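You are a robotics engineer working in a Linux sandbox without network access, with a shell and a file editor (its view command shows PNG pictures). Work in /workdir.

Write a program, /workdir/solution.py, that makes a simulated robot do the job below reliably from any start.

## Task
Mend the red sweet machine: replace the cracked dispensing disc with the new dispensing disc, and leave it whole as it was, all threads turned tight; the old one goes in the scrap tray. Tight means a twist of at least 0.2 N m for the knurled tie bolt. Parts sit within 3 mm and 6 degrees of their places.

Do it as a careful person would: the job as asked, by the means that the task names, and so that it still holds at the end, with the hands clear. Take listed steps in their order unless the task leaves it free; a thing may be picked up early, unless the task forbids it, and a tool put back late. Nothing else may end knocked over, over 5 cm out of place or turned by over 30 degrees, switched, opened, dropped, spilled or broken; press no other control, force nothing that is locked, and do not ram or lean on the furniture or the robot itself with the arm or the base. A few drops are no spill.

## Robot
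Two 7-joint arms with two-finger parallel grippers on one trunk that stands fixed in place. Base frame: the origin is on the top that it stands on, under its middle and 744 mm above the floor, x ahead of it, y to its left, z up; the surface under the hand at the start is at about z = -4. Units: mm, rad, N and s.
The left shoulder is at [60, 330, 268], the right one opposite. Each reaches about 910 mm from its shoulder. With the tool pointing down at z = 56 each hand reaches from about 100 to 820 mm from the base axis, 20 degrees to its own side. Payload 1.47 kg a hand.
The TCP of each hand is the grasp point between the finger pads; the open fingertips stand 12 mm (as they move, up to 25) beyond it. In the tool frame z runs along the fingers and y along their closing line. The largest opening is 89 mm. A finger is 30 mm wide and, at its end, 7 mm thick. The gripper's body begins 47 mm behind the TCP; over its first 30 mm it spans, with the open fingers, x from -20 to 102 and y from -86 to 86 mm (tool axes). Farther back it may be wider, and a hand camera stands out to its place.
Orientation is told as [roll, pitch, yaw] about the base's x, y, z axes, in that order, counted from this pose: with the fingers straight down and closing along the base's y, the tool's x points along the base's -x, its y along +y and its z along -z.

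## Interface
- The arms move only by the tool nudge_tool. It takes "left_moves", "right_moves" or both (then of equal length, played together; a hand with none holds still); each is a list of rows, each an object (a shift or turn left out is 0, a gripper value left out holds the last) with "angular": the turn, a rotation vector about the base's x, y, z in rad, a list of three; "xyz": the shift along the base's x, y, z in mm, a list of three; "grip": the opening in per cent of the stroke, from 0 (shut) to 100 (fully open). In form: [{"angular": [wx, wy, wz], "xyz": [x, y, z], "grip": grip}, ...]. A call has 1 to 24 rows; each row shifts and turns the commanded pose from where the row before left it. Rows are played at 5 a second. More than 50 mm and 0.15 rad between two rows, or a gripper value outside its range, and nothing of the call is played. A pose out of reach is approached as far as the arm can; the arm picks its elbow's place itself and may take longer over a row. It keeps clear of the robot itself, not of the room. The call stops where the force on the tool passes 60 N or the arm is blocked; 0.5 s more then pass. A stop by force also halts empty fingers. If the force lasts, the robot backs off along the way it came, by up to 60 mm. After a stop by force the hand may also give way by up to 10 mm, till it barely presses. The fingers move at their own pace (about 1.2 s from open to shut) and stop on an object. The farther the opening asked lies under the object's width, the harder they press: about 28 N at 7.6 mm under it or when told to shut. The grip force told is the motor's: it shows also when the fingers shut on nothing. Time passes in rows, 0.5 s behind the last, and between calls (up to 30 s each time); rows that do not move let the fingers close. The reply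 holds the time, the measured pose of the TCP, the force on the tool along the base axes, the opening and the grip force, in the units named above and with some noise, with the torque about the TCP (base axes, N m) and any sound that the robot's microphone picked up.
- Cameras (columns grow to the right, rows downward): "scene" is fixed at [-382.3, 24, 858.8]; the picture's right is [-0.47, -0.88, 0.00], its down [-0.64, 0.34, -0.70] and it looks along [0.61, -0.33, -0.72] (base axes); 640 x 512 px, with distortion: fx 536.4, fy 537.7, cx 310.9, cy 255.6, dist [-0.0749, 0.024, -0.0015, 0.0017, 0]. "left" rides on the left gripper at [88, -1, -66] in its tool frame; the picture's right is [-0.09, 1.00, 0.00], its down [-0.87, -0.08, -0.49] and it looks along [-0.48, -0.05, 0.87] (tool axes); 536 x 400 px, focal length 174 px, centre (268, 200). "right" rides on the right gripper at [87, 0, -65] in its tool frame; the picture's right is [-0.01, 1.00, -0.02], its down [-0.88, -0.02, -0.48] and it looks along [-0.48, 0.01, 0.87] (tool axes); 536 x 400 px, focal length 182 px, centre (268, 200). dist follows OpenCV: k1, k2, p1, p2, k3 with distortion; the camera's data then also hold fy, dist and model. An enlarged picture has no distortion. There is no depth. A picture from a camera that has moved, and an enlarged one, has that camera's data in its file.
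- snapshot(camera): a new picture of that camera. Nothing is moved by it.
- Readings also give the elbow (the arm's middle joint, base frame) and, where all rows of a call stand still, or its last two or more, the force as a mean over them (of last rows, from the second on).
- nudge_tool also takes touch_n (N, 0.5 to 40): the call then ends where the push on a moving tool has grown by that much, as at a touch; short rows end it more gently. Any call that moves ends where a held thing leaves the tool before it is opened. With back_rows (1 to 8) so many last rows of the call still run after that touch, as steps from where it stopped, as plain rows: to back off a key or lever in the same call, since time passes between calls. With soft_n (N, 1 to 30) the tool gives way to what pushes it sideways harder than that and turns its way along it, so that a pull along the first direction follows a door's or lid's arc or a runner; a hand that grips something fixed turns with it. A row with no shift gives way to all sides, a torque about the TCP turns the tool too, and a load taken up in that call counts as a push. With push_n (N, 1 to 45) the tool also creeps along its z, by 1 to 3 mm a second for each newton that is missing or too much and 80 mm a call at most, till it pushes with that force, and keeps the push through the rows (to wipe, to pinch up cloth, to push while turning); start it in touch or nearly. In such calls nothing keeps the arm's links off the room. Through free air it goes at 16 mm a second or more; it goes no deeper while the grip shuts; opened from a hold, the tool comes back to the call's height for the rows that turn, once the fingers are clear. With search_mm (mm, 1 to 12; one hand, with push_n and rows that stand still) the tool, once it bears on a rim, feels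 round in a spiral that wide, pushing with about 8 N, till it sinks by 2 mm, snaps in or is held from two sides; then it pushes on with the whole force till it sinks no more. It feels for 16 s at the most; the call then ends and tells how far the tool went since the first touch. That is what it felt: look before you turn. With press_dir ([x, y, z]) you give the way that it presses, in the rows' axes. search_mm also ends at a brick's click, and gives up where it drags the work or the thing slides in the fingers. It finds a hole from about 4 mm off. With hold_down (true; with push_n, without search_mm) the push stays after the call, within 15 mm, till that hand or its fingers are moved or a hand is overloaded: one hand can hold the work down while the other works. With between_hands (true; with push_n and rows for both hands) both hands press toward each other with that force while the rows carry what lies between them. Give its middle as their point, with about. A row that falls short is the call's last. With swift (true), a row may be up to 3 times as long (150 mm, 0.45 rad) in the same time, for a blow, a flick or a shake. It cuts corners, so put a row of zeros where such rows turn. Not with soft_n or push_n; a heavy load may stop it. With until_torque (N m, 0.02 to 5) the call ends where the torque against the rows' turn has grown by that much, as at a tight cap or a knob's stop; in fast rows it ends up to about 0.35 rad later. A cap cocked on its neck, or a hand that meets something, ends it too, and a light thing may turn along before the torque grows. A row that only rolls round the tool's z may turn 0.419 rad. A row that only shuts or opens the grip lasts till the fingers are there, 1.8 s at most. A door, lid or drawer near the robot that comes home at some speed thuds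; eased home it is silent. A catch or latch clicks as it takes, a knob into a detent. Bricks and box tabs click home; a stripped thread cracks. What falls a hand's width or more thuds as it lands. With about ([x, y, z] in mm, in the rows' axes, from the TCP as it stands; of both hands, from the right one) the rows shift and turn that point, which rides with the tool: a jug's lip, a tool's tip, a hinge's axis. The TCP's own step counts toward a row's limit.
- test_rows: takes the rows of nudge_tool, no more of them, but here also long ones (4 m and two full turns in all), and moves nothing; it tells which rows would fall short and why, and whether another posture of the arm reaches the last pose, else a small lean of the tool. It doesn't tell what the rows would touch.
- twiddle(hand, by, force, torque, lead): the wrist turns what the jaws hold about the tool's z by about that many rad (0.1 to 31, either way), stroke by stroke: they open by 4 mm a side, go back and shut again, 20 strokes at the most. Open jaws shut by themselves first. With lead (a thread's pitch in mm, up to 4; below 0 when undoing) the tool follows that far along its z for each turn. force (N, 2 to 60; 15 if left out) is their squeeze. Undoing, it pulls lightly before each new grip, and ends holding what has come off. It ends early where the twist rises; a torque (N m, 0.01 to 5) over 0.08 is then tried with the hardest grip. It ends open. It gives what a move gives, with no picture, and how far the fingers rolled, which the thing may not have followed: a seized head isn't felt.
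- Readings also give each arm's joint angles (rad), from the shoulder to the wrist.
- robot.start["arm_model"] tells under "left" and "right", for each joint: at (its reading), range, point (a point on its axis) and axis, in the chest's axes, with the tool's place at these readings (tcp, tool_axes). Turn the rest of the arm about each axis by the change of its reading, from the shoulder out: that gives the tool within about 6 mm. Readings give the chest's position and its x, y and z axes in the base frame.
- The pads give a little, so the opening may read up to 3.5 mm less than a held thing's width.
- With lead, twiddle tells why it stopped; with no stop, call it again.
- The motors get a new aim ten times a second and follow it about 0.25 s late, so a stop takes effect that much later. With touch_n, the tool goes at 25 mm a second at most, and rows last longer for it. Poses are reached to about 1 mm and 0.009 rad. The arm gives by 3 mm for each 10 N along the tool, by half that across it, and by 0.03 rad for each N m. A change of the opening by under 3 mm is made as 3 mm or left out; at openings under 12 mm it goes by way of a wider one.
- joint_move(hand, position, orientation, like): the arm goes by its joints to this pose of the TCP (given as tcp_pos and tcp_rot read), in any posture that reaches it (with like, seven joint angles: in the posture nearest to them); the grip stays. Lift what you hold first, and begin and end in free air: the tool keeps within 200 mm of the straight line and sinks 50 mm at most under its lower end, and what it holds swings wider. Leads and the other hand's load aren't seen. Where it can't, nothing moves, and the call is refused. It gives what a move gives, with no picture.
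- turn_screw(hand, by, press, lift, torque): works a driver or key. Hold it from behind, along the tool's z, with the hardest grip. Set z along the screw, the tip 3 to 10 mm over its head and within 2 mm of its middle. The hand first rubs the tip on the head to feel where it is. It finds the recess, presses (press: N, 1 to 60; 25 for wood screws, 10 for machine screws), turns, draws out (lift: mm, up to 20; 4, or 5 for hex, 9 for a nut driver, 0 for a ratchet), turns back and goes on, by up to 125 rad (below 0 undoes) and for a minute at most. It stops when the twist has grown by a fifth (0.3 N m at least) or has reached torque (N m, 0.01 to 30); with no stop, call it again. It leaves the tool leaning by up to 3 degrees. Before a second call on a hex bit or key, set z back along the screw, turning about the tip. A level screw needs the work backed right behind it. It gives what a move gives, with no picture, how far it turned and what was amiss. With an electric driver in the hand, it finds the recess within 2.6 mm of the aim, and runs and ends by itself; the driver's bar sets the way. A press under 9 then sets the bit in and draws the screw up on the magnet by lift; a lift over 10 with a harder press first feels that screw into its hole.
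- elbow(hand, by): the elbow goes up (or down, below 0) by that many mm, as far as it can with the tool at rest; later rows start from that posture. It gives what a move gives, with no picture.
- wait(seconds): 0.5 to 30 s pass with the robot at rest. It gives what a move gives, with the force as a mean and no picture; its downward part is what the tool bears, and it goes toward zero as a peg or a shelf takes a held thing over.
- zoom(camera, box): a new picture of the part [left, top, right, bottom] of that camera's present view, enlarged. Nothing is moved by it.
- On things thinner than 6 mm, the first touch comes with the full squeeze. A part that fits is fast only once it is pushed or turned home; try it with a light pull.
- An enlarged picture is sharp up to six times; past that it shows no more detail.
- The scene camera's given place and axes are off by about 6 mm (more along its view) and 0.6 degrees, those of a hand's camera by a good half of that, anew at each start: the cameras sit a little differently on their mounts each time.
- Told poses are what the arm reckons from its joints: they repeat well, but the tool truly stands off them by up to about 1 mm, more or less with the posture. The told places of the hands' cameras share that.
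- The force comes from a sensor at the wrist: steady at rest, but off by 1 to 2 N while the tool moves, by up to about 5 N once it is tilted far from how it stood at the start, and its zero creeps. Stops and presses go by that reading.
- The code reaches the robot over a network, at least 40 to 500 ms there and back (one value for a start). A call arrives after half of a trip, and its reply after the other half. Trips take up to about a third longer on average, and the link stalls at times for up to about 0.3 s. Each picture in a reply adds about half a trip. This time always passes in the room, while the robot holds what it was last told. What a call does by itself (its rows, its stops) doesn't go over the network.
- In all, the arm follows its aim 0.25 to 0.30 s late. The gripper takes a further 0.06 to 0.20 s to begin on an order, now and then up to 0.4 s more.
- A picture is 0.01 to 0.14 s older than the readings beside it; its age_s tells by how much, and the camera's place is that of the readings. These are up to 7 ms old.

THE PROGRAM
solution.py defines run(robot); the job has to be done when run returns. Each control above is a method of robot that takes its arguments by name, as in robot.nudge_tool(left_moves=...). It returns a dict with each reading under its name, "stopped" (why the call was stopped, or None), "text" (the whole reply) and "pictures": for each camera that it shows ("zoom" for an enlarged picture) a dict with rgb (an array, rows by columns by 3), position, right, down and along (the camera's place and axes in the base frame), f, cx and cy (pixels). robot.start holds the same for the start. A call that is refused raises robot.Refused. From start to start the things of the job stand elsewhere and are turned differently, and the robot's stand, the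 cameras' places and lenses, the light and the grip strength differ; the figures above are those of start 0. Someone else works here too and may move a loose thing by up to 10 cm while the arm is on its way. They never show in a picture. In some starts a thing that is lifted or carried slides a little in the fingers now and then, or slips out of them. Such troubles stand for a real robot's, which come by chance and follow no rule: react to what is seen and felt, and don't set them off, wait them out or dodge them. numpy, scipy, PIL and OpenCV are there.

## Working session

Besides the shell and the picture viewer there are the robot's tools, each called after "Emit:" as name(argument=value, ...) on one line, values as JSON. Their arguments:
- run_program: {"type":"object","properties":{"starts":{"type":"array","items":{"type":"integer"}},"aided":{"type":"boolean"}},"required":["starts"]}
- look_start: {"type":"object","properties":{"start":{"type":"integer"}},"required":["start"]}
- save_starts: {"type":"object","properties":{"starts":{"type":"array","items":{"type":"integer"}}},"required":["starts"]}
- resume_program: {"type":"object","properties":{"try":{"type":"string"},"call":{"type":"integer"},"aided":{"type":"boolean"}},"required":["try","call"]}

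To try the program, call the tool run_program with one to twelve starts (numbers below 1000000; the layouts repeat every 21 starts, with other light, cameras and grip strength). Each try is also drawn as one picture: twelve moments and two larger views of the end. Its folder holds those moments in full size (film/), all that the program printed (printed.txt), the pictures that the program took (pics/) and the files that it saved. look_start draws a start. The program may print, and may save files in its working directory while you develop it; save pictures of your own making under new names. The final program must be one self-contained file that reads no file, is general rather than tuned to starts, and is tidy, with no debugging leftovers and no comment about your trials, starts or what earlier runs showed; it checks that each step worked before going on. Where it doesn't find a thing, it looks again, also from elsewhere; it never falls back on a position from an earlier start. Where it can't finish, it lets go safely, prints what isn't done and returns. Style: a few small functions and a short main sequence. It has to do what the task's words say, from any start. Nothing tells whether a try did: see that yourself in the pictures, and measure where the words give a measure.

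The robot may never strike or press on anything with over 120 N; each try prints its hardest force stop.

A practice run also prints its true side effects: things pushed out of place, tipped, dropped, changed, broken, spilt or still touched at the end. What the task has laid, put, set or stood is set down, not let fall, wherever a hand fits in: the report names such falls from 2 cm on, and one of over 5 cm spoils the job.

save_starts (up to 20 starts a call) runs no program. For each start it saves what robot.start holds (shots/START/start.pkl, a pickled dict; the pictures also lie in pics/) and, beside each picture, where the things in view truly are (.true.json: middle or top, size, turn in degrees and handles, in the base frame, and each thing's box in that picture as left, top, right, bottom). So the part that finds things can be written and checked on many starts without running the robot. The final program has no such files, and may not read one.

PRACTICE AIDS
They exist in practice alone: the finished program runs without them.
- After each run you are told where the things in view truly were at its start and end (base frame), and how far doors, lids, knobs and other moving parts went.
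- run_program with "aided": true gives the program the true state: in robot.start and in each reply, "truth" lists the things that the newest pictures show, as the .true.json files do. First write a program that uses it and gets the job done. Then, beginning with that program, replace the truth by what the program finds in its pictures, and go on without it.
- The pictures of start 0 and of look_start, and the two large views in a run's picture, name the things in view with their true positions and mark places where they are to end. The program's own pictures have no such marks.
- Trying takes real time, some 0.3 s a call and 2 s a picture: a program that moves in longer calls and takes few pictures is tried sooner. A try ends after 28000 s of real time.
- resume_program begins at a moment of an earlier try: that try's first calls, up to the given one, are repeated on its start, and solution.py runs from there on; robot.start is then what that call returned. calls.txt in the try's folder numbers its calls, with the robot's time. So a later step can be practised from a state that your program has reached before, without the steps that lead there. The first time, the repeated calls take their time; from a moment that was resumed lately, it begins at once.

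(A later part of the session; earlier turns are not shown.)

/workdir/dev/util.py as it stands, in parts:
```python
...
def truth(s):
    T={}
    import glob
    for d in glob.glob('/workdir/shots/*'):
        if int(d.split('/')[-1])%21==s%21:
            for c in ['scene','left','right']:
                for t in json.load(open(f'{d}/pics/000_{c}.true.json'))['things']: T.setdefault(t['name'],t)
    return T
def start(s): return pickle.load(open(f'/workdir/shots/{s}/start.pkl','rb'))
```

```bash
cd /workdir; ls; ls runs dev; cat runs/012_start10/printed.txt | cut -c1-260 | head -90
```

```text
dev
mont.py
pics
runs
shots
solution.py
start0
dev:
base.py
cal10.npy
fit0.py
kin0.py
model10.py
util.py

runs:
003_start10
004_start10
005_start10
006_start10
007_start10
008_start10
009_start10
010_start10
011_start10
012_start10
go t 383.9 [326.  -87.9 136.4] [ 0.004  0.    -2.372] F [ 0.  -0.5  0.3] T [0.03 0.04 0.01] w 0.0 22.0   the force on the tool {'stops so far': '1, the hardest at 60 N'}
go t 387.7 [326.7 -88.4 136.3] [ 0.004  0.    -2.372] F [-0.3 -0.5  0.7] T [0.   0.04 0.01] w 0.0 22.7   the force on the tool {'stops so far': '1, the hardest at 60 N'}
go t 390.9 [324.3 -88.1 136.6] [ 0.004  0.    -2.372] F [-0.2 -0.6  0.2] T [ 0.04 -0.01  0.01] w 0.0 22.4   the force on the tool {'stops so far': '1, the hardest at 60 N'}
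go t 394.1 [325.4 -86.6 136.7] [ 0.004  0.    -2.372] F [-0.3 -0.8  0.4] T [0.04 0.   0.01] w 0.0 22.3   the force on the tool {'stops so far': '1, the hardest at 60 N'}
go t 397.2 [325.5 -88.9 136.6] [ 0.004  0.002 -2.372] F [-0.2 -0.6  0.2] T [ 0.07 -0.01  0.  ] w 0.0 22.1   the force on the tool {'stops so far': '1, the hardest at 60 N'}
grip t 398.6 [325.4 -88.9 136.5] [ 0.004  0.002 -2.372] F [-0.1 -0.2 -0.3] T [0.03 0.   0.02] w 24.8 0.0   {'stops so far': '1, the hardest at 60 N'}
STOP t 408.2 [ 635.3 -276.2  153.7] [ 0.    -0.004  2.321] F [-0.3 -0.4 -0.4] T [ 0.07 -0.03  0.01] w 0.0 23.1   the held thing left t {'stops so far': '1, the hardest at 60 N'}
go t 413.8 [341.2 -32.7 120. ] [ 0.    -0.002  2.321] F [-0.6 -0.8  0.9] T [ 0.06 -0.05  0.  ] w 0.0 22.4   the force on the tool {'stops so far': '1, the hardest at 60 N'}
go t 430.6 [ 342.8 -102.5  192.2] [ 0.    -0.003 -2.339] F [-0.7 -0.2 -1.3] T [0.01 0.05 0.04] w 3.5 26.1   {'stops so far': '1, the hardest at 60 N'}
    sweet machine globe [306.0, -67.0, 135.0] 44.0 0 [93.0, 177.0]
go t 433.1 [ 340.5 -106.4  193.9] [ 0.     0.007 -2.341] F [ 0.3 -0.7  2.4] T [ 0.21 -0.11 -0.02] w 3.5 25.8   {'stops so far': '1, the hardest at 60 N'}
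    sweet machine globe [304.0, -70.0, 137.0] 44.0 0 [94.0, 179.0]
go t 435.6 [ 340.6 -102.6  192.1] [ 0.002  0.003 -2.34 ] F [ 0.5  0.6 -1. ] T [ 0.1  -0.08 -0.02] w 3.5 25.4   {'stops so far': '1, the hardest at 60 N'}
    sweet machine globe [305.0, -67.0, 135.0] 44.0 0 [93.0, 177.0]
go t 452.9 [307.7 -66.3 219.9] [ 0.004  0.    -2.374] F [ 0.  -0.1 -1.4] T [0.01 0.01 0.  ] w 25.1 28.3   {'stops so far': '1, the hardest at 60 N'}
    sweet machine lid [309.0, -66.0, 186.0] 44.0 0 [167.0, 206.0]
go t 456.1 [304.3 -69.6 220. ] [ 0.004  0.    -2.374] F [-0.1 -0.3 -1. ] T [ 0.04 -0.01  0.  ] w 25.1 28.1   {'stops so far': '1, the hardest at 60 N'}
    sweet machine lid [305.0, -69.0, 186.0] 44.0 0 [167.0, 205.0]
go t 458.4 [304.7 -66.4 219.8] [ 0.004  0.    -2.374] F [-0.3  0.  -1.2] T [-0.02 -0.03  0.01] w 25.1 27.6   {'stops so far': '1, the hardest at 60 N'}
    sweet machine lid [306.0, -66.0, 187.0] 44.0 0 [167.0, 206.0]
    sweet machine lid [305.0, -67.0, 170.0] 43.0 0 [150.0, 189.0]
    knurled tie bolt [305.0, -66.0, 290.0] 156.0 2 [220.0, 361.0]
    bolt stand [219.0, 212.0, 20.0] 129.0 0 [-9.0, 50.0]
go t 482.6 [305.8 -65.7 244.8] [-0.003  0.    -2.374] F [ 3.1  2.  -2.4] T [ 0.13 -0.07  0.01] w 29.2 27.8   the force on the tool {'stops so far': '1, the hardest at 60 N'}
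roll t 486.1 [305.6 -65.9 245.3] [-0.002 -0.007 -0.107] F [ 0.1 -0.4 -0.3] T [0.05 0.04 0.02] w 39.7 0.0   {'stops so far': '1, the hardest at 60 N'}
roll t 491.3 [307.1 -65.9 244.5] [-0.005 -0.007  1.373] F [3.3 0.6 2.3] T [0.1  0.01 0.02] w 29.2 28.3   {'stops so far': '1, the hardest at 60 N'}
roll t 494.4 [305.4 -64.1 245.6] [ 0.    -0.002 -0.253] F [-0.4  5.3  3.1] T [0.09 0.11 0.01] w 29.2 27.9   {'stops so far': '1, the hardest at 60 N'}
roll t 498.2 [306.1 -65.6 244.5] [-0.005 -0.01   1.236] F [0.6 0.4 4.5] T [0.04 0.04 0.03] w 29.2 28.3   {'stops so far': '1, the hardest at 60 N'}
roll t 501.2 [305.  -63.5 245.4] [ 0.003 -0.003 -0.262] F [-0.7  4.9  4.2] T [-0.08  0.17 -0.01] w 29.2 28.0   {'stops so far': '1, the hardest at 60 N'}
roll t 505.6 [305.9 -65.5 244.5] [-0.007 -0.007  1.227] F [ 0.3 -0.5  6.3] T [0.07 0.05 0.03] w 29.2 27.6   {'stops so far': '1, the hardest at 60 N'}
roll t 508.6 [304.9 -63.5 245.3] [ 0.003  0.    -0.253] F [-2.3  3.   6. ] T [0.14 0.1  0.  ] w 29.2 28.1   {'stops so far': '1, the hardest at 60 N'}
roll t 512.5 [305.9 -65.8 244. ] [-0.005 -0.009  1.234] F [-1.  -1.3  8.5] T [-0.03 -0.08  0.04] w 29.2 27.6   {'stops so far': '1, the hardest at 60 N'}
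roll t 515.5 [305.  -63.5 244.8] [ 0.004 -0.002 -0.26 ] F [-2.8  2.9  7.6] T [ 0.14  0.08 -0.02] w 29.2 28.3   {'stops so far': '1, the hardest at 60 N'}
roll t 519.5 [306.1 -65.4 243.8] [-0.009 -0.009  1.225] F [ 0.4 -1.7  7.8] T [-0.05 -0.08  0.03] w 29.2 27.7   {'stops so far': '1, the hardest at 60 N'}
roll t 522.5 [305.3 -63.6 244.3] [ 0.007  0.    -0.257] F [-3.9  2.5  9.4] T [ 0.04  0.08 -0.02] w 29.2 27.7   {'stops so far': '1, the hardest at 60 N'}
roll t 526.4 [306.1 -65.5 243.3] [-0.009 -0.007  1.225] F [-2.2 -1.7 10.5] T [-0.02 -0.06  0.03] w 29.2 28.1   {'stops so far': '1, the hardest at 60 N'}
roll t 529.4 [305.1 -64.  243.9] [ 0.005 -0.007 -0.253] F [-0.9  2.5 10.4] T [-0.03  0.08 -0.02] w 29.2 27.9   {'stops so far': '1, the hardest at 60 N'}
roll t 534.0 [306.3 -65.5 242.8] [-0.007 -0.009  1.237] F [-1.6 -2.4 12.4] T [-0.08  0.03  0.03] w 29.2 27.8   {'stops so far': '1, the hardest at 60 N'}
roll t 537.0 [305.4 -63.7 243.4] [ 0.009  0.    -0.264] F [-1.9  1.1 13.5] T [-0.06  0.18 -0.02] w 29.2 27.7   {'stops so far': '1, the hardest at 60 N'}
roll t 541.2 [306.1 -65.4 242.4] [-0.007 -0.011  1.222] F [-2.8 -3.4 14.1] T [-0.07  0.02  0.03] w 29.2 27.5   {'stops so far': '1, the hardest at 60 N'}
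roll t 544.3 [305.4 -63.8 242.8] [ 0.009 -0.002 -0.258] F [-1.6  1.3 12.9] T [ 0.01  0.17 -0.01] w 29.2 28.2   {'stops so far': '1, the hardest at 60 N'}
roll t 548.1 [306.  -65.4 241.8] [-0.007 -0.01   1.225] F [-2.9 -3.2 14.4] T [-0.1   0.02  0.04] w 29.2 28.0   {'stops so far': '1, the hardest at 60 N'}
roll t 551.1 [305.7 -63.9 242.1] [ 0.007 -0.002 -0.255] F [-2.5  1.1 14.3] T [-0.08  0.17 -0.02] w 29.2 27.8   {'stops so far': '1, the hardest at 60 N'}
roll t 554.9 [306.3 -65.2 241.2] [-0.007 -0.007  1.229] F [-3.1 -4.2 16. ] T [-0.04 -0.04  0.02] w 29.2 27.6   {'stops so far': '1, the hardest at 60 N'}
 t 560.4 [305.5 -64.3 240.1] [ 0.    -0.009  0.278] F [-4.1 -0.4 15. ] T [0.12 0.2  0.02] w 29.2 27.5   {'stops so far': '1, the hardest at 60 N'}
None
grip t 562.0 [305.5 -64.2 240.2] [ 0.    -0.009  0.278] F [ 0.3 -0.1 -0.4] T [0.02 0.05 0.01] w 44.3 0.0   {'stops so far': '1, the hardest at 60 N'}
355.7468469142914
```

```bash
cd /workdir; cat dev/base.py; cat dev/kin0.py; cat dev/model10.py | cut -c1-300; cat dev/util.py; cat dev/fit0.py; cat mont.py
```

```text
import numpy as np, time
np.set_printoptions(suppress=True,precision=3,linewidth=200)
from scipy.spatial.transform import Rotation as Rot
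DOWN = np.diag([-1., 1., -1.])
def rz(a): return Rot.from_rotvec([0,0,a]).as_matrix()
def tool(yaw, tilt=0.):
    return rz(yaw) @ Rot.from_rotvec([0,-tilt,0]).as_matrix() @ DOWN
class Arm:
    def __init__(s, robot, side):
        s.r, s.side = robot, side
        s.last = robot.start
        if side+'_tcp_pos' not in s.last: s.last = robot.wait(seconds=0.5)
    def g(s,k): return np.array(s.last[s.side+'_'+k])
    @property
    def p(s): return s.g('tcp_pos')
    @property
    def R(s): return Rot.from_euler('xyz', s.g('tcp_rot')).as_matrix() @ DOWN
    def show(s, tag=''):
        extra={k:v for k,v in s.last.items() if not k.startswith(('left','right','chest')) and k not in('text','pictures','truth','t','stopped','arm_model')}
        print(tag, 't',s.last['t'], s.p, s.g('tcp_rot'), 'F', s.g('force'), 'T', s.g('wrist_torque'), 'w', s.g('grip_width'), s.g('finger_force'), s.g('joint angles') if tag=='jm' else '', (s.last["stopped"] or "")[30:52], {k:v for k,v in extra.items() if "stopped" not in k})
    def rows(s, rows, **kw):
        s.last = s.r.nudge_tool(**{s.side+'_moves': rows}, **kw)
        return s.last
    def go(s, p, R=None, step=45., grip=None, **kw):
        d = np.asarray(p,float)-s.p
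        w = np.zeros(3) if R is None else Rot.from_matrix(R @ s.R.T).as_rotvec()
        n = int(max(1, np.ceil(np.linalg.norm(d)/step), np.ceil(np.linalg.norm(w)/.14)))
        row = {'xyz': (d/n).tolist(), 'angular': (w/n).tolist()}
        if grip is not None: row['grip']=grip/89*100
        while n>0:
            s.rows([row]*min(n,24), **kw); n-=24
            if s.last['stopped']: break
        s.show('go')
    def grip(s, w):
        s.rows([{'grip': w/89*100}]); s.show('grip')
    def snap(s):
        return s.r.snapshot(camera=s.side)['pictures'][s.side]
    def zoom(s, P, rad, cam=None):
        c = s.snap() if cam is None else s.r.snapshot(camera=cam)['pictures'][cam]
        v = np.asarray(P,float)-c['position']; z=v@c['along']
        u=c['cx']+c['f']*(v@c['right'])/z; w=c['cy']+c['f']*(v@c['down'])/z
        h=c['f']*rad/z
        H,W=c['rgb'].shape[:2]
        box=[int(max(0,u-h*W/H)),int(max(0,w-h)),int(min(W,u+h*W/H)),int(min(H,w+h))]
        r=s.r.zoom(camera=cam or s.side, box=box)
        return r
def truth(r):
    return {t['name']:t for t in r.get('truth',[])}
def roll(A,a,dz=0,**kw):
    n=int(np.ceil(abs(a)/.41)); A.rows([{'angular':[0,0,a/n],'xyz':[0,0,dz/n]}]*n,**kw); A.show('roll')
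def tr(r,names):
    for n,t in truth(r).items():
        if any(k in n for k in names): print('   ',n,t.get('centre'),t['yaw'],t.get('tilt'),t.get('foot_top_z'))
def quiet(A,*a,**k):
    s=A.show; A.show=lambda *x:None
    A.go(*a,**k); A.show=s
    if A.last['stopped']: A.show('STOP')
def park(A,q,z,w):
    quiet(A,[*q,A.p[2]]); quiet(A,[*q,z+10]); A.go([*q,z-8],touch_n=3); A.rows([{'grip':w/.89}]); quiet(A,[*q,220])
def fetch(A,q,z,w,Y,h=220):
    quiet(A,[*q,A.p[2]],tool(Y),grip=w); quiet(A,[*q,z+20]); quiet(A,[*q,z],touch_n=3); A.rows([{'grip':0}]); quiet(A,[*q,h])
def fk(m, q):
    q=np.atleast_2d(q); R=np.tile(np.eye(3),(len(q),1,1)); t=np.tile([0,0,268.],(len(q),1)); P=[];A=[]
    for p,a,d in zip(np.array(m['point']),np.array(m['axis']),(q-m['at']).T):
        P.append(R@p+t); A.append(R@a)
        R=R@Rot.from_rotvec(d[:,None]*a).as_matrix(); t=P[-1]-R@p
    return np.stack(P,1),np.stack(A,1),R@np.array(m['tcp'])+t,R@np.array(m['tool_axes']).T
def ikstep(m,q,p,R,L=300.,damp=1e-4,W=np.ones(7)):
    P,A,t,T=fk(m,q)
    e=np.hstack([(p-t)/L,Rot.from_matrix(R@T.transpose(0,2,1)).as_rotvec()])
    J=np.concatenate([np.cross(A,t[:,None]-P)/L,A],2)*W[:,None]
    return q+W*(J@np.linalg.solve(J.transpose(0,2,1)@J+damp*np.eye(6),e[...,None]))[...,0]
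def follow(m,q,p,R,W=np.ones(7),n=30):
    _,_,t,T=fk(m,q); w=Rot.from_matrix(R@T[0].T).as_rotvec(); q=np.atleast_2d(q)
    for k in list(np.linspace(0,1,n))+[1,1]:
        q=ikstep(m,q,t[0]+(p-t[0])*k,Rot.from_rotvec(w*k).as_matrix()@T[0],W=W)
    return q[0]
MODEL={'left': {'at': [0.67719, -0.18239, -0.00995, 1.68215, -0.00454, 1.64026, -2.474], 'range': [[-3.05433, 3.05433], [-2.02458, 2.05949], [-3.05433, 3.05433], [-0.05236, 3.15905], [-3.05433, 3.05433], [-1.65806, 3.10669], [-3.05433, 3.05433]], 'point': [[60.0, 330.0, 0.0], [60.0, 330.0, 0.0], [18
def jm(A,q,p=None,R=None):
    m=MODEL[A.side]
    if p is None: _,_,p,R=fk(m,q); p=p[0]; R=R[0]
    t=A.last['t']
    try:
        A.last=A.r.joint_move(hand=A.side,position=list(map(float,p)),orientation=Rot.from_matrix(R@DOWN).as_euler('xyz').tolist(),like=list(map(float,q)))
        A.show('jm'); print('      dq',A.g('joint angles')-q)
    except A.r.Refused as e: print('refused',e)
def jgo(A,p,R=None):
    R=A.R if R is None else R; p=np.array(p,float)
    jm(A,follow(MODEL[A.side],A.g('joint angles'),p,R),p,R)
import numpy as np, json, pickle, cv2
from PIL import Image
def load(path):
    c=json.load(open(path.replace('.png','.json')))
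    c={k:(np.array(v,float) if isinstance(v,list) else v) for k,v in c.items()}
    c['rgb']=np.array(Image.open(path).convert('RGB')); return c
def proj(c,P):
    v=np.asarray(P,float)-c['position']; z=v@c['along']; z=np.where(z>1,z,np.nan)
    x=v@c['right']/z; y=v@c['down']/z
    if 'dist' in c:
        k1,k2,p1,p2,k3=c['dist']; r=x*x+y*y; g=1+k1*r+k2*r*r+k3*r**3
        x,y=x*g+2*p1*x*y+p2*(r+2*x*x), y*g+p1*(r+2*y*y)+2*p2*x*y
        x=np.where(r<1.5,x,np.nan)
    return np.stack([c['cx']+c['f']*x,c['cy']+c.get('fy',c['f'])*y],-1)
def ray(c,u,v):
    return c['along']+(u-c['cx'])/c['f']*c['right']+(v-c['cy'])/c.get('fy',c['f'])*c['down']
def onplane(c,u,v,z):
    d=ray(c,u,v); return c['position']+d*(z-c['position'][2])/d[2]
def ortho(c,ctr,half,z,res):
    g=np.arange(-half,half,res)
    X,Y=np.meshgrid(ctr[0]+g,ctr[1]-g)
    uv=np.nan_to_num(proj(c,np.stack([X,Y,np.full_like(X,z)],-1)),nan=-99).astype(np.float32)
    return cv2.remap(c['rgb'],uv[...,0],uv[...,1],cv2.INTER_LINEAR)
def truth(s):
    T={}
    import glob
    for d in glob.glob('/workdir/shots/*'):
        if int(d.split('/')[-1])%21==s%21:
            for c in ['scene','left','right']:
                for t in json.load(open(f'{d}/pics/000_{c}.true.json'))['things']: T.setdefault(t['name'],t)
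    return T
def start(s): return pickle.load(open(f'/workdir/shots/{s}/start.pkl','rb'))
import sys; sys.path.insert(0,'/workdir/dev')
from util import *
from scipy.spatial.transform import Rotation as Rot
from scipy.optimize import least_squares
from scipy.ndimage import map_coordinates
def corr(c,x):
    A=np.stack([c['right'],c['down'],c['along']],1); u,_,vt=np.linalg.svd(A); A=u@vt
    B=A@Rot.from_rotvec(x[3:6]).as_matrix()
    return dict(c,position=c['position']+A@x[:3],right=B[:,0],down=B[:,1],along=B[:,2])
def circ(cx,cy,r,z,n=90):
    a=np.arange(n)*2*np.pi/n
    return np.stack([cx+r*np.cos(a),cy+r*np.sin(a),z+0*a],1),np.stack([-np.sin(a),np.cos(a),0*a],1)
def samp(im,uv):
    uv=np.nan_to_num(uv,nan=-9).astype(np.float32); sh=uv.shape[:-1]; uv=uv.reshape(sh[0],-1,2)
    return cv2.remap(im,uv[...,0],uv[...,1],cv2.INTER_LINEAR,borderMode=cv2.BORDER_REPLICATE).reshape(*sh,-1)
def edges(c,P,T,rng):
    uv=proj(c,P); t=proj(c,P+.1*T)-uv; t/=np.linalg.norm(t,axis=1)[:,None]; n=t[:,::-1]*[1,-1]
    s=np.arange(-rng-1,rng+1.01,.25)
    im=cv2.GaussianBlur(np.sqrt(c['rgb'].astype(np.float32)+4),(0,0),.8)
    pr=sum(samp(im,uv[:,None]+k*t[:,None]+s[None,:,None]*n[:,None]) for k in(-2,-1,0,1,2))/5
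    g=np.linalg.norm(pr[:,8:]-pr[:,:-8],axis=-1); s=s[4:-4]
    pk=np.zeros_like(g); pk[:,1:-1]=np.where((g[:,1:-1]>=g[:,2:])&(g[:,1:-1]>=g[:,:-2]),g[:,1:-1],0)
    k=(pk*np.exp(-(s/rng)**2)).argmax(1); w=pk[np.arange(len(k)),k]
    return uv+s[k][:,None]*n,n,np.clip(w/.5,0,1)**2*(w>.1)
def draw(c,Ps,k=2):
    im=cv2.resize((255*(c['rgb']/255.)**.7).astype(np.uint8),None,fx=k,fy=k,interpolation=cv2.INTER_CUBIC)
    for P in Ps:
        for u,v in np.nan_to_num(proj(c,P),nan=-9): cv2.circle(im,(int((u+.5)*k),int((v+.5)*k)),1,(0,255,0),-1)
    return im
def lathe(views,cx,cy,r,z):
    out=[]
    for c in views:
        im=cv2.GaussianBlur(np.sqrt(c['rgb'].astype(np.float32)+4),(0,0),.7)
        G=np.dstack([cv2.Sobel(im,-1,1,0),cv2.Sobel(im,-1,0,1)])/8
        S=np.zeros((len(z),len(r)))
        U,T=circ(0,0,1,0,120)
        for i,zz in enumerate(z):
            P=r[:,None,None]*U+[cx,cy,zz]; uv=proj(c,P); t=proj(c,P+.1*T)-uv; t/=np.linalg.norm(t,axis=-1)[...,None]
            g=samp(G,uv); a=np.linalg.norm(g[...,:3]*t[...,1:]-g[...,3:]*t[...,:1],axis=-1); b=np.linalg.norm(g[...,:3]*t[...,:1]+g[...,3:]*t[...,1:],axis=-1)
            a=np.maximum(a-2*b,0); S[i]=np.nanmean(a/(a+.3),1)
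        out.append(S)
    return np.array(out)
import sys
from PIL import Image, ImageDraw
def mont(files,out,cols=3,scale=1.0):
    ims=[Image.open(f).convert('RGB') for f in files]
    w=int(max(i.width for i in ims)*scale);h=int(max(i.height for i in ims)*scale)
    rows=(len(ims)+cols-1)//cols
    M=Image.new('RGB',(w*cols,h*rows))
    for k,i in enumerate(ims):
        i=i.resize((int(i.width*scale),int(i.height*scale)),Image.LANCZOS)
        ImageDraw.Draw(i).text((2,2),'/'.join(files[k].split('/')[-3:]),fill=(255,255,0))
        M.paste(i,(w*(k%cols),h*(k//cols)))
    M.save(out)
if __name__=='__main__':
    mont(sys.argv[4:],sys.argv[1],int(sys.argv[2]),float(sys.argv[3]))
```

View /workdir/runs/012_start10/film.png

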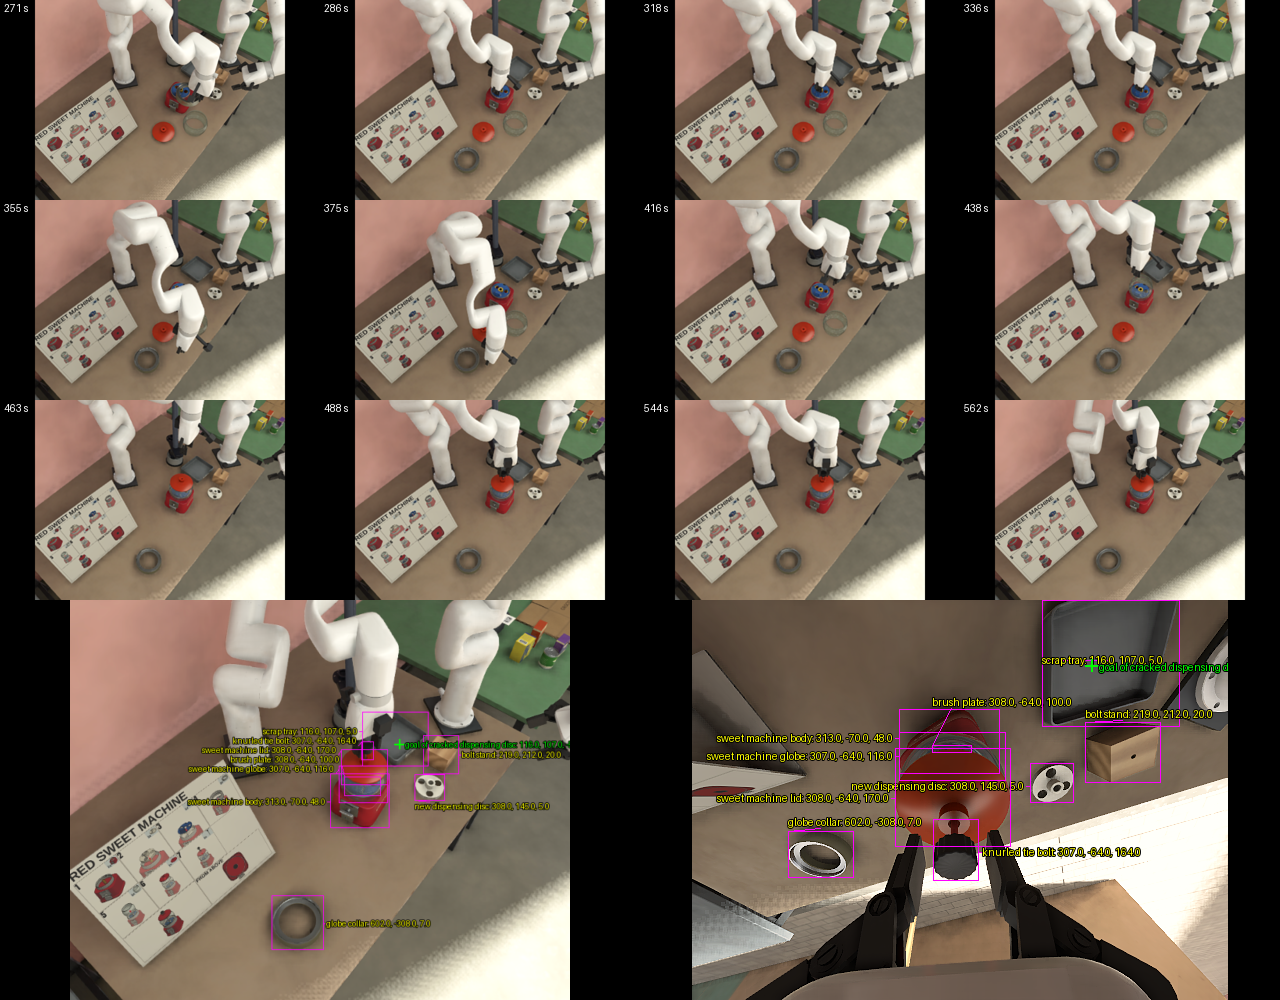

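```bash
cd /workdir; ls runs/012_start10 runs/012_start10/film; sed -n 195,260p runs/012_start10/calls.txt | cut -c1-250; sed -n '/^def run/,$p' solution.py
```

```text
runs/012_start10:
calls.txt
film
film.png
pics
printed.txt
solution.py

runs/012_start10/film:
00_271s.png
01_286s.png
02_318s.png
03_336s.png
04_355s.png
05_375s.png
06_416s.png
07_438s.png
08_463s.png
09_488s.png
10_544s.png
11_562s.png
195 355.2 s nudge_tool
196 355.3 s snapshot
197 355.5 s zoom
198 357.9 s nudge_tool
199 358.0 s snapshot
200 358.1 s zoom
201 359.4 s nudge_tool
202 359.5 s snapshot
203 359.7 s zoom
204 361.9 s nudge_tool
205 362.0 s snapshot
206 362.1 s zoom
207 364.2 s nudge_tool
208 364.2 s snapshot
209 364.4 s zoom
210 366.4 s nudge_tool
211 366.5 s snapshot
212 366.6 s zoom
213 367.9 s nudge_tool
214 369.7 s nudge_tool
215 371.7 s nudge_tool
216 373.2 s nudge_tool
217 374.6 s nudge_tool
218 376.0 s nudge_tool
219 378.4 s nudge_tool
220 381.2 s nudge_tool
221 382.4 s nudge_tool
222 383.9 s nudge_tool
223 384.7 s nudge_tool
224 386.3 s nudge_tool
225 387.7 s nudge_tool
226 388.7 s nudge_tool
227 389.5 s nudge_tool
228 390.9 s nudge_tool
229 391.8 s nudge_tool
230 392.6 s nudge_tool
231 394.1 s nudge_tool
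232 394.9 s nudge_tool
233 395.7 s nudge_tool
234 397.2 s nudge_tool
235 398.6 s nudge_tool
236 399.6 s nudge_tool
237 402.6 s nudge_tool
238 404.0 s nudge_tool
239 405.5 s nudge_tool
240 406.9 s nudge_tool
241 408.2 s nudge_tool
242 410.8 s nudge_tool
243 411.8 s nudge_tool
244 413.8 s nudge_tool
245 415.2 s nudge_tool
246 416.4 s nudge_tool
247 419.5 s nudge_tool
248 420.7 s nudge_tool
249 422.1 s nudge_tool
250 423.5 s nudge_tool
251 425.1 s nudge_tool
252 427.3 s nudge_tool
253 429.1 s nudge_tool
254 430.6 s nudge_tool
255 430.7 s snapshot
256 431.6 s nudge_tool
257 433.1 s nudge_tool
258 433.2 s snapshot
259 434.1 s nudge_tool
260 435.6 s nudge_tool
def run(robot):
    A=Arm(robot,'right'); L=Arm(robot,'left'); t0=time.time()
    c=np.array([304.7,-66.4])
    Y=np.radians(44)+np.pi
    e=np.array([np.cos(Y),np.sin(Y)]); ey=np.array([-np.sin(Y),np.cos(Y)])
    quiet(A,[*A.p[:2],220])
    fetch(A,np.array([598,-175])+30*ey,32.5,25,Y)
    g=c+30*ey
    for d in((0,0),(1,0),(-1,0),(0,1),(0,-1)):
        quiet(A,[*(g+d),A.p[2]+3]); quiet(A,[*(g+d),148]); A.go([*(g+d),122],touch_n=3)
        if A.p[2]<130: break
    A.grip(25); quiet(A,[*g,220])
    fetch(A,[636.3,-276.5],34.5,32,2.322); quiet(A,[340.7,-33,220]); quiet(A,[340.7,-33,145]); A.go([340.7,-33,112],touch_n=4); A.rows([{'grip':36}]); quiet(A,[340.7,-33,220])
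    fetch(A,[515.3,-75.3],90,25,-2.344,260); g=np.array([515.3-480,-75.3+39])+c; quiet(A,[*g,260])
    for d in((3,0),(0,-4),(0,0)):
        quiet(A,[*(g+d),215]); A.go([*(g+d),192],touch_n=4); tr(robot.snapshot(camera='right'),['machine globe'])
    A.rows([{'grip':28}]); quiet(A,[*g,300])
    fetch(A,[469,-201],43,45,Y,300); quiet(A,[*c,300])
    for d in((3,0),(0,-4),(0,0)):
        quiet(A,[*(c+d),240]); A.go([*(c+d),220],touch_n=4); tr(robot.snapshot(camera='right'),['lid'])
    A.rows([{'grip':50}]); quiet(A,[*c,400])
    quiet(L,L.p+[50,120,100])
    fetch(A,[221,213],145,45,Y,400); quiet(A,[*c,400]); quiet(A,[*c,370]); tr(A.zoom([*c,213],25),['bolt','lid'])
    A.go([*c,240],touch_n=3)
    A.rows([{'grip':45}])
    for i in range(10):
        roll(A,A.g('joint angles')[6]+2.2); A.rows([{'grip':0}])
        if i==0: A.rows([{'xyz':[0,0,-1]}])
        roll(A,-4.8,-.76,until_torque=.12)
        if A.last['stopped']: print(A.last['stopped']); break
    A.rows([{'angular':[0,0,-.04]}]*24,until_torque=.2); A.show(); print(A.last['stopped'])
    A.grip(45)
    print(time.time()-t0)
```

```bash
cd /workdir; cat > /tmp/a.py <<'E'
import sys; sys.path.insert(0,'dev')
from util import *
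np.set_printoptions(suppress=True,precision=1,linewidth=220)
for s in range(21):
    T=truth(s)
    def f(n):
        t=T.get(n); 
        return '-' if t is None else '%d,%d'%tuple((t.get('centre') or t.get('top'))[:2])
    st=T.get('bolt stand',{}); lf=[n for n in T if 'leaflet' in n]
    o=''
    for k in (s,s+21):
        if k<40:
            S=start(k); o+=' L%s R%s'%(np.round(S['left_tcp_pos']).astype(int),np.round(S['right_tcp_pos']).astype(int))
    print(s,'M',f('knurled tie bolt'),'D',f('new dispensing disc'),T.get('new dispensing disc',{}).get('tilt'),'T',f('scrap tray'),'S',f('bolt stand'),st.get('tilt'),'Lf',f(lf[0]) if lf else '',T[lf[0]]['yaw'] if lf else '',o)
print(json.dumps(truth(10),indent=0)[:2500].replace('\n',''))
E
python3 /tmp/a.py
```

```text
0 M 184,-159 D 90,-470 0 T 273,-561 S - None Lf 461,-29 -70.0  L[317 -49 406] R[ 360 -436  393] L[314 -64 427] R[ 394 -479  424]
1 M 434,-168 D 291,-65 0 T 139,87 S 289,239 0 Lf    L[456  82 402] R[ 303 -248  454] L[319  31 384] R[ 290 -264  422]
2 M 418,-202 D 349,72 0 T - S - None Lf 313,-521 129.0  L[391  26 442] R[ 319 -375  407] L[391 -10 406] R[ 419 -491  399]
3 M 185,163 D 27,115 0 T 256,-139 S - None Lf 515,525 -89.0  L[308 434 456] R[320  29 382] L[322 402 400] R[320   6 441]
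4 M 150,103 D 152,-156 0 T - S - None Lf 463,207 -67.0  L[341 193 414] R[382 -84 444] L[304 246 458] R[384 -75 441]
5 M 162,162 D -36,143 0 T - S - None Lf 468,421 -93.0  L[352 443 446] R[320  15 449] L[320 334 422] R[320   4 444]
6 M 584,264 D 378,247 0 T 186,91 S 186,296 90 Lf 702,-85 173.0  L[362 339 372] R[391  11 375] L[446 423 374] R[392  -2 402]
7 M 217,182 D 108,-6 0 T 217,-116 S - None Lf 498,432 -106.0  L[288 400 465] R[317  48 400] L[312 408 455] R[392  13 414]
8 M 185,-173 D 205,8 0 T - S - None Lf    L[318 -38 467] R[ 373 -531  459] L[385 -68 354] R[ 418 -478  441]
9 M 468,57 D 527,387 0 T - S - None Lf 218,23 78.0  L[296 257 466] R[383 -82 384] L[301 250 409] R[457 -76 457]
10 M 305,-67 D 308,145 0 T - S 219,213 0 Lf    L[384  77 421] R[ 322 -222  448] L[372 122 381] R[ 328 -214  411]
11 M 205,74 D -13,197 0 T - S - None Lf 469,357 -77.0  L[411 314 438] R[ 377 -105  436] L[350 175 455] R[385 -71 449]
12 M 476,-187 D 642,-360 0 T - S - None Lf 429,101 -6.0  L[320  27 405] R[ 290 -264  471] L[320   4 478] R[ 351 -343  447]
13 M 182,-156 D -35,-231 0 T 227,-381 S - None Lf    L[391 -26 403] R[ 327 -331  403] L[384 -77 349] R[ 434 -330  348]
14 M 615,-227 D 722,-409 0 T - S - None Lf 352,84 -3.0  L[463  26 391] R[ 326 -328  414] L[462  15 384] R[ 263 -290  456]
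15 M 422,-318 D 458,-61 0 T 351,75 S 590,60 90 Lf    L[463  -7 368] R[ 362 -482  445] L[319 -26 382] R[ 317 -405  455]
16 M 160,-120 D 132,-443 0 T 235,-595 S - None Lf 467,-66 -75.0  L[318 -32 399] R[ 299 -417  402] L[317 -44 422] R[ 370 -386  401]
17 M 113,-116 D 319,-41 0 T - S 506,62 90 Lf    L[391 -24 399] R[ 400 -477  369] L[319 -32 416] R[ 395 -455  376]
18 M 478,-172 D 630,-341 0 T - S - None Lf 353,91 -20.0  L[392 -12 407] R[ 342 -311  374] L[390  41 461] R[ 448 -493  381]
19 M 33,-175 D -83,-407 0 T - S - None Lf 325,-18 -91.0  L[320 -15 444] R[ 394 -508  372]
20 M 413,-133 D 401,27 0 T 262,149 S 518,227 90 Lf    L[385  73 385] R[ 319 -226  421]
{"sweet machine body": {"name": "sweet machine body","centre": [311.0,-73.0,48.0],"size": [133.0,150.0,114.0],"yaw": 44.0,"tilt": 0,"foot_top_z": [-9.0,104.0],"box": [362,241,440,319]},"new dispensing disc": {"name": "new dispensing disc","centre": [308.0,145.0,5.0],"size": [79.0,79.0,28.0],"yaw": -172.0,"tilt": 0,"foot_top_z": [-9.0,19.0],"box": [475,256,514,288]},"brush plate": {"name": "brush plate","centre": [305.0,-67.0,100.0],"size": [90.0,90.0,25.0],"yaw": 44.0,"tilt": 0,"foot_top_z": [87.0,113.0],"box": [383,241,427,270]},"globe collar": {"name": "globe collar","centre": [305.0,-67.0,91.0],"size": [115.0,115.0,33.0],"yaw": 44.0,"tilt": 0,"foot_top_z": [74.0,107.0],"box": [375,236,435,285]},"sweet machine globe": {"name": "sweet machine globe","centre": [305.0,-67.0,140.0],"size": [123.0,120.0,83.0],"yaw": 44.0,"tilt": 0,"foot_top_z": [99.0,182.0],"box": [375,225,439,272]},"sweet machine lid": {"name": "sweet machine lid","centre": [305.0,-67.0,194.0],"size": [110.0,110.0,38.0],"yaw": 44.0,"tilt": 0,"foot_top_z": [175.0,213.0],"box": [378,202,439,245]},"knurled tie bolt": {"name": "knurled tie bolt","centre": [305.0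,-67.0,159.0],"size": [29.0,29.0,139.0],"yaw": 44.0,"tilt": 0,"foot_top_z": [90.0,229.0],"box": [402,200,419,254]},"cracked dispensing disc": {"name": "cracked dispensing disc","centre": [305.0,-67.0,88.0],"size": [79.0,79.0,28.0],"yaw": 44.0,"tilt": 0,"foot_top_z": [74.0,102.0],"box": [390,246,424,263]},"gum scrap": {"name": "gum scrap","top": [116.0,107.0,-5.0],"size": [147.0,133.0],"yaw": 120.0},"bolt stand": {"name": "bolt stand","centre": [219.0,213.0,20.0],"size": [69.0,69.0,59.0],"yaw": 129.0,"tilt": 0,"foot_top_z": [-9.0,50.0],"box": [486,207,533,256]}}
```

```bash
cd /workdir; cat dev/base.py > solution.py; cat >> solution.py <<'E'
import pickle
def run(robot):
    log=[robot.start]; last=robot.start
    for side in ('left','right'):
        q0=np.array(last[side+'_joint angles']); p=last[side+'_tcp_pos']; y0=last[side+'_tcp_rot'][2]
        js=[(q0[6]+k*np.pi/2+np.pi)%(2*np.pi)-np.pi for k in (1,2,3)]
        for j in sorted(np.clip(js,-2.9,2.9),key=lambda j:-j*np.sign(q0[6])):
            q=q0.copy(); q[6]=j
            try:
                last=robot.joint_move(hand=side,position=list(p),orientation=[0,0,float((y0-(j-q0[6])+np.pi)%(2*np.pi)-np.pi)],like=q.tolist())
            except robot.Refused as e:
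                print('refused',e); continue
            if last['stopped']: print(side,last['stopped'])
            log.append({**last,**robot.snapshot(camera=side)})
    print(last['t'])
    pickle.dump(log,open('survey.pkl','wb'))
E
```

```text
(no output)
```

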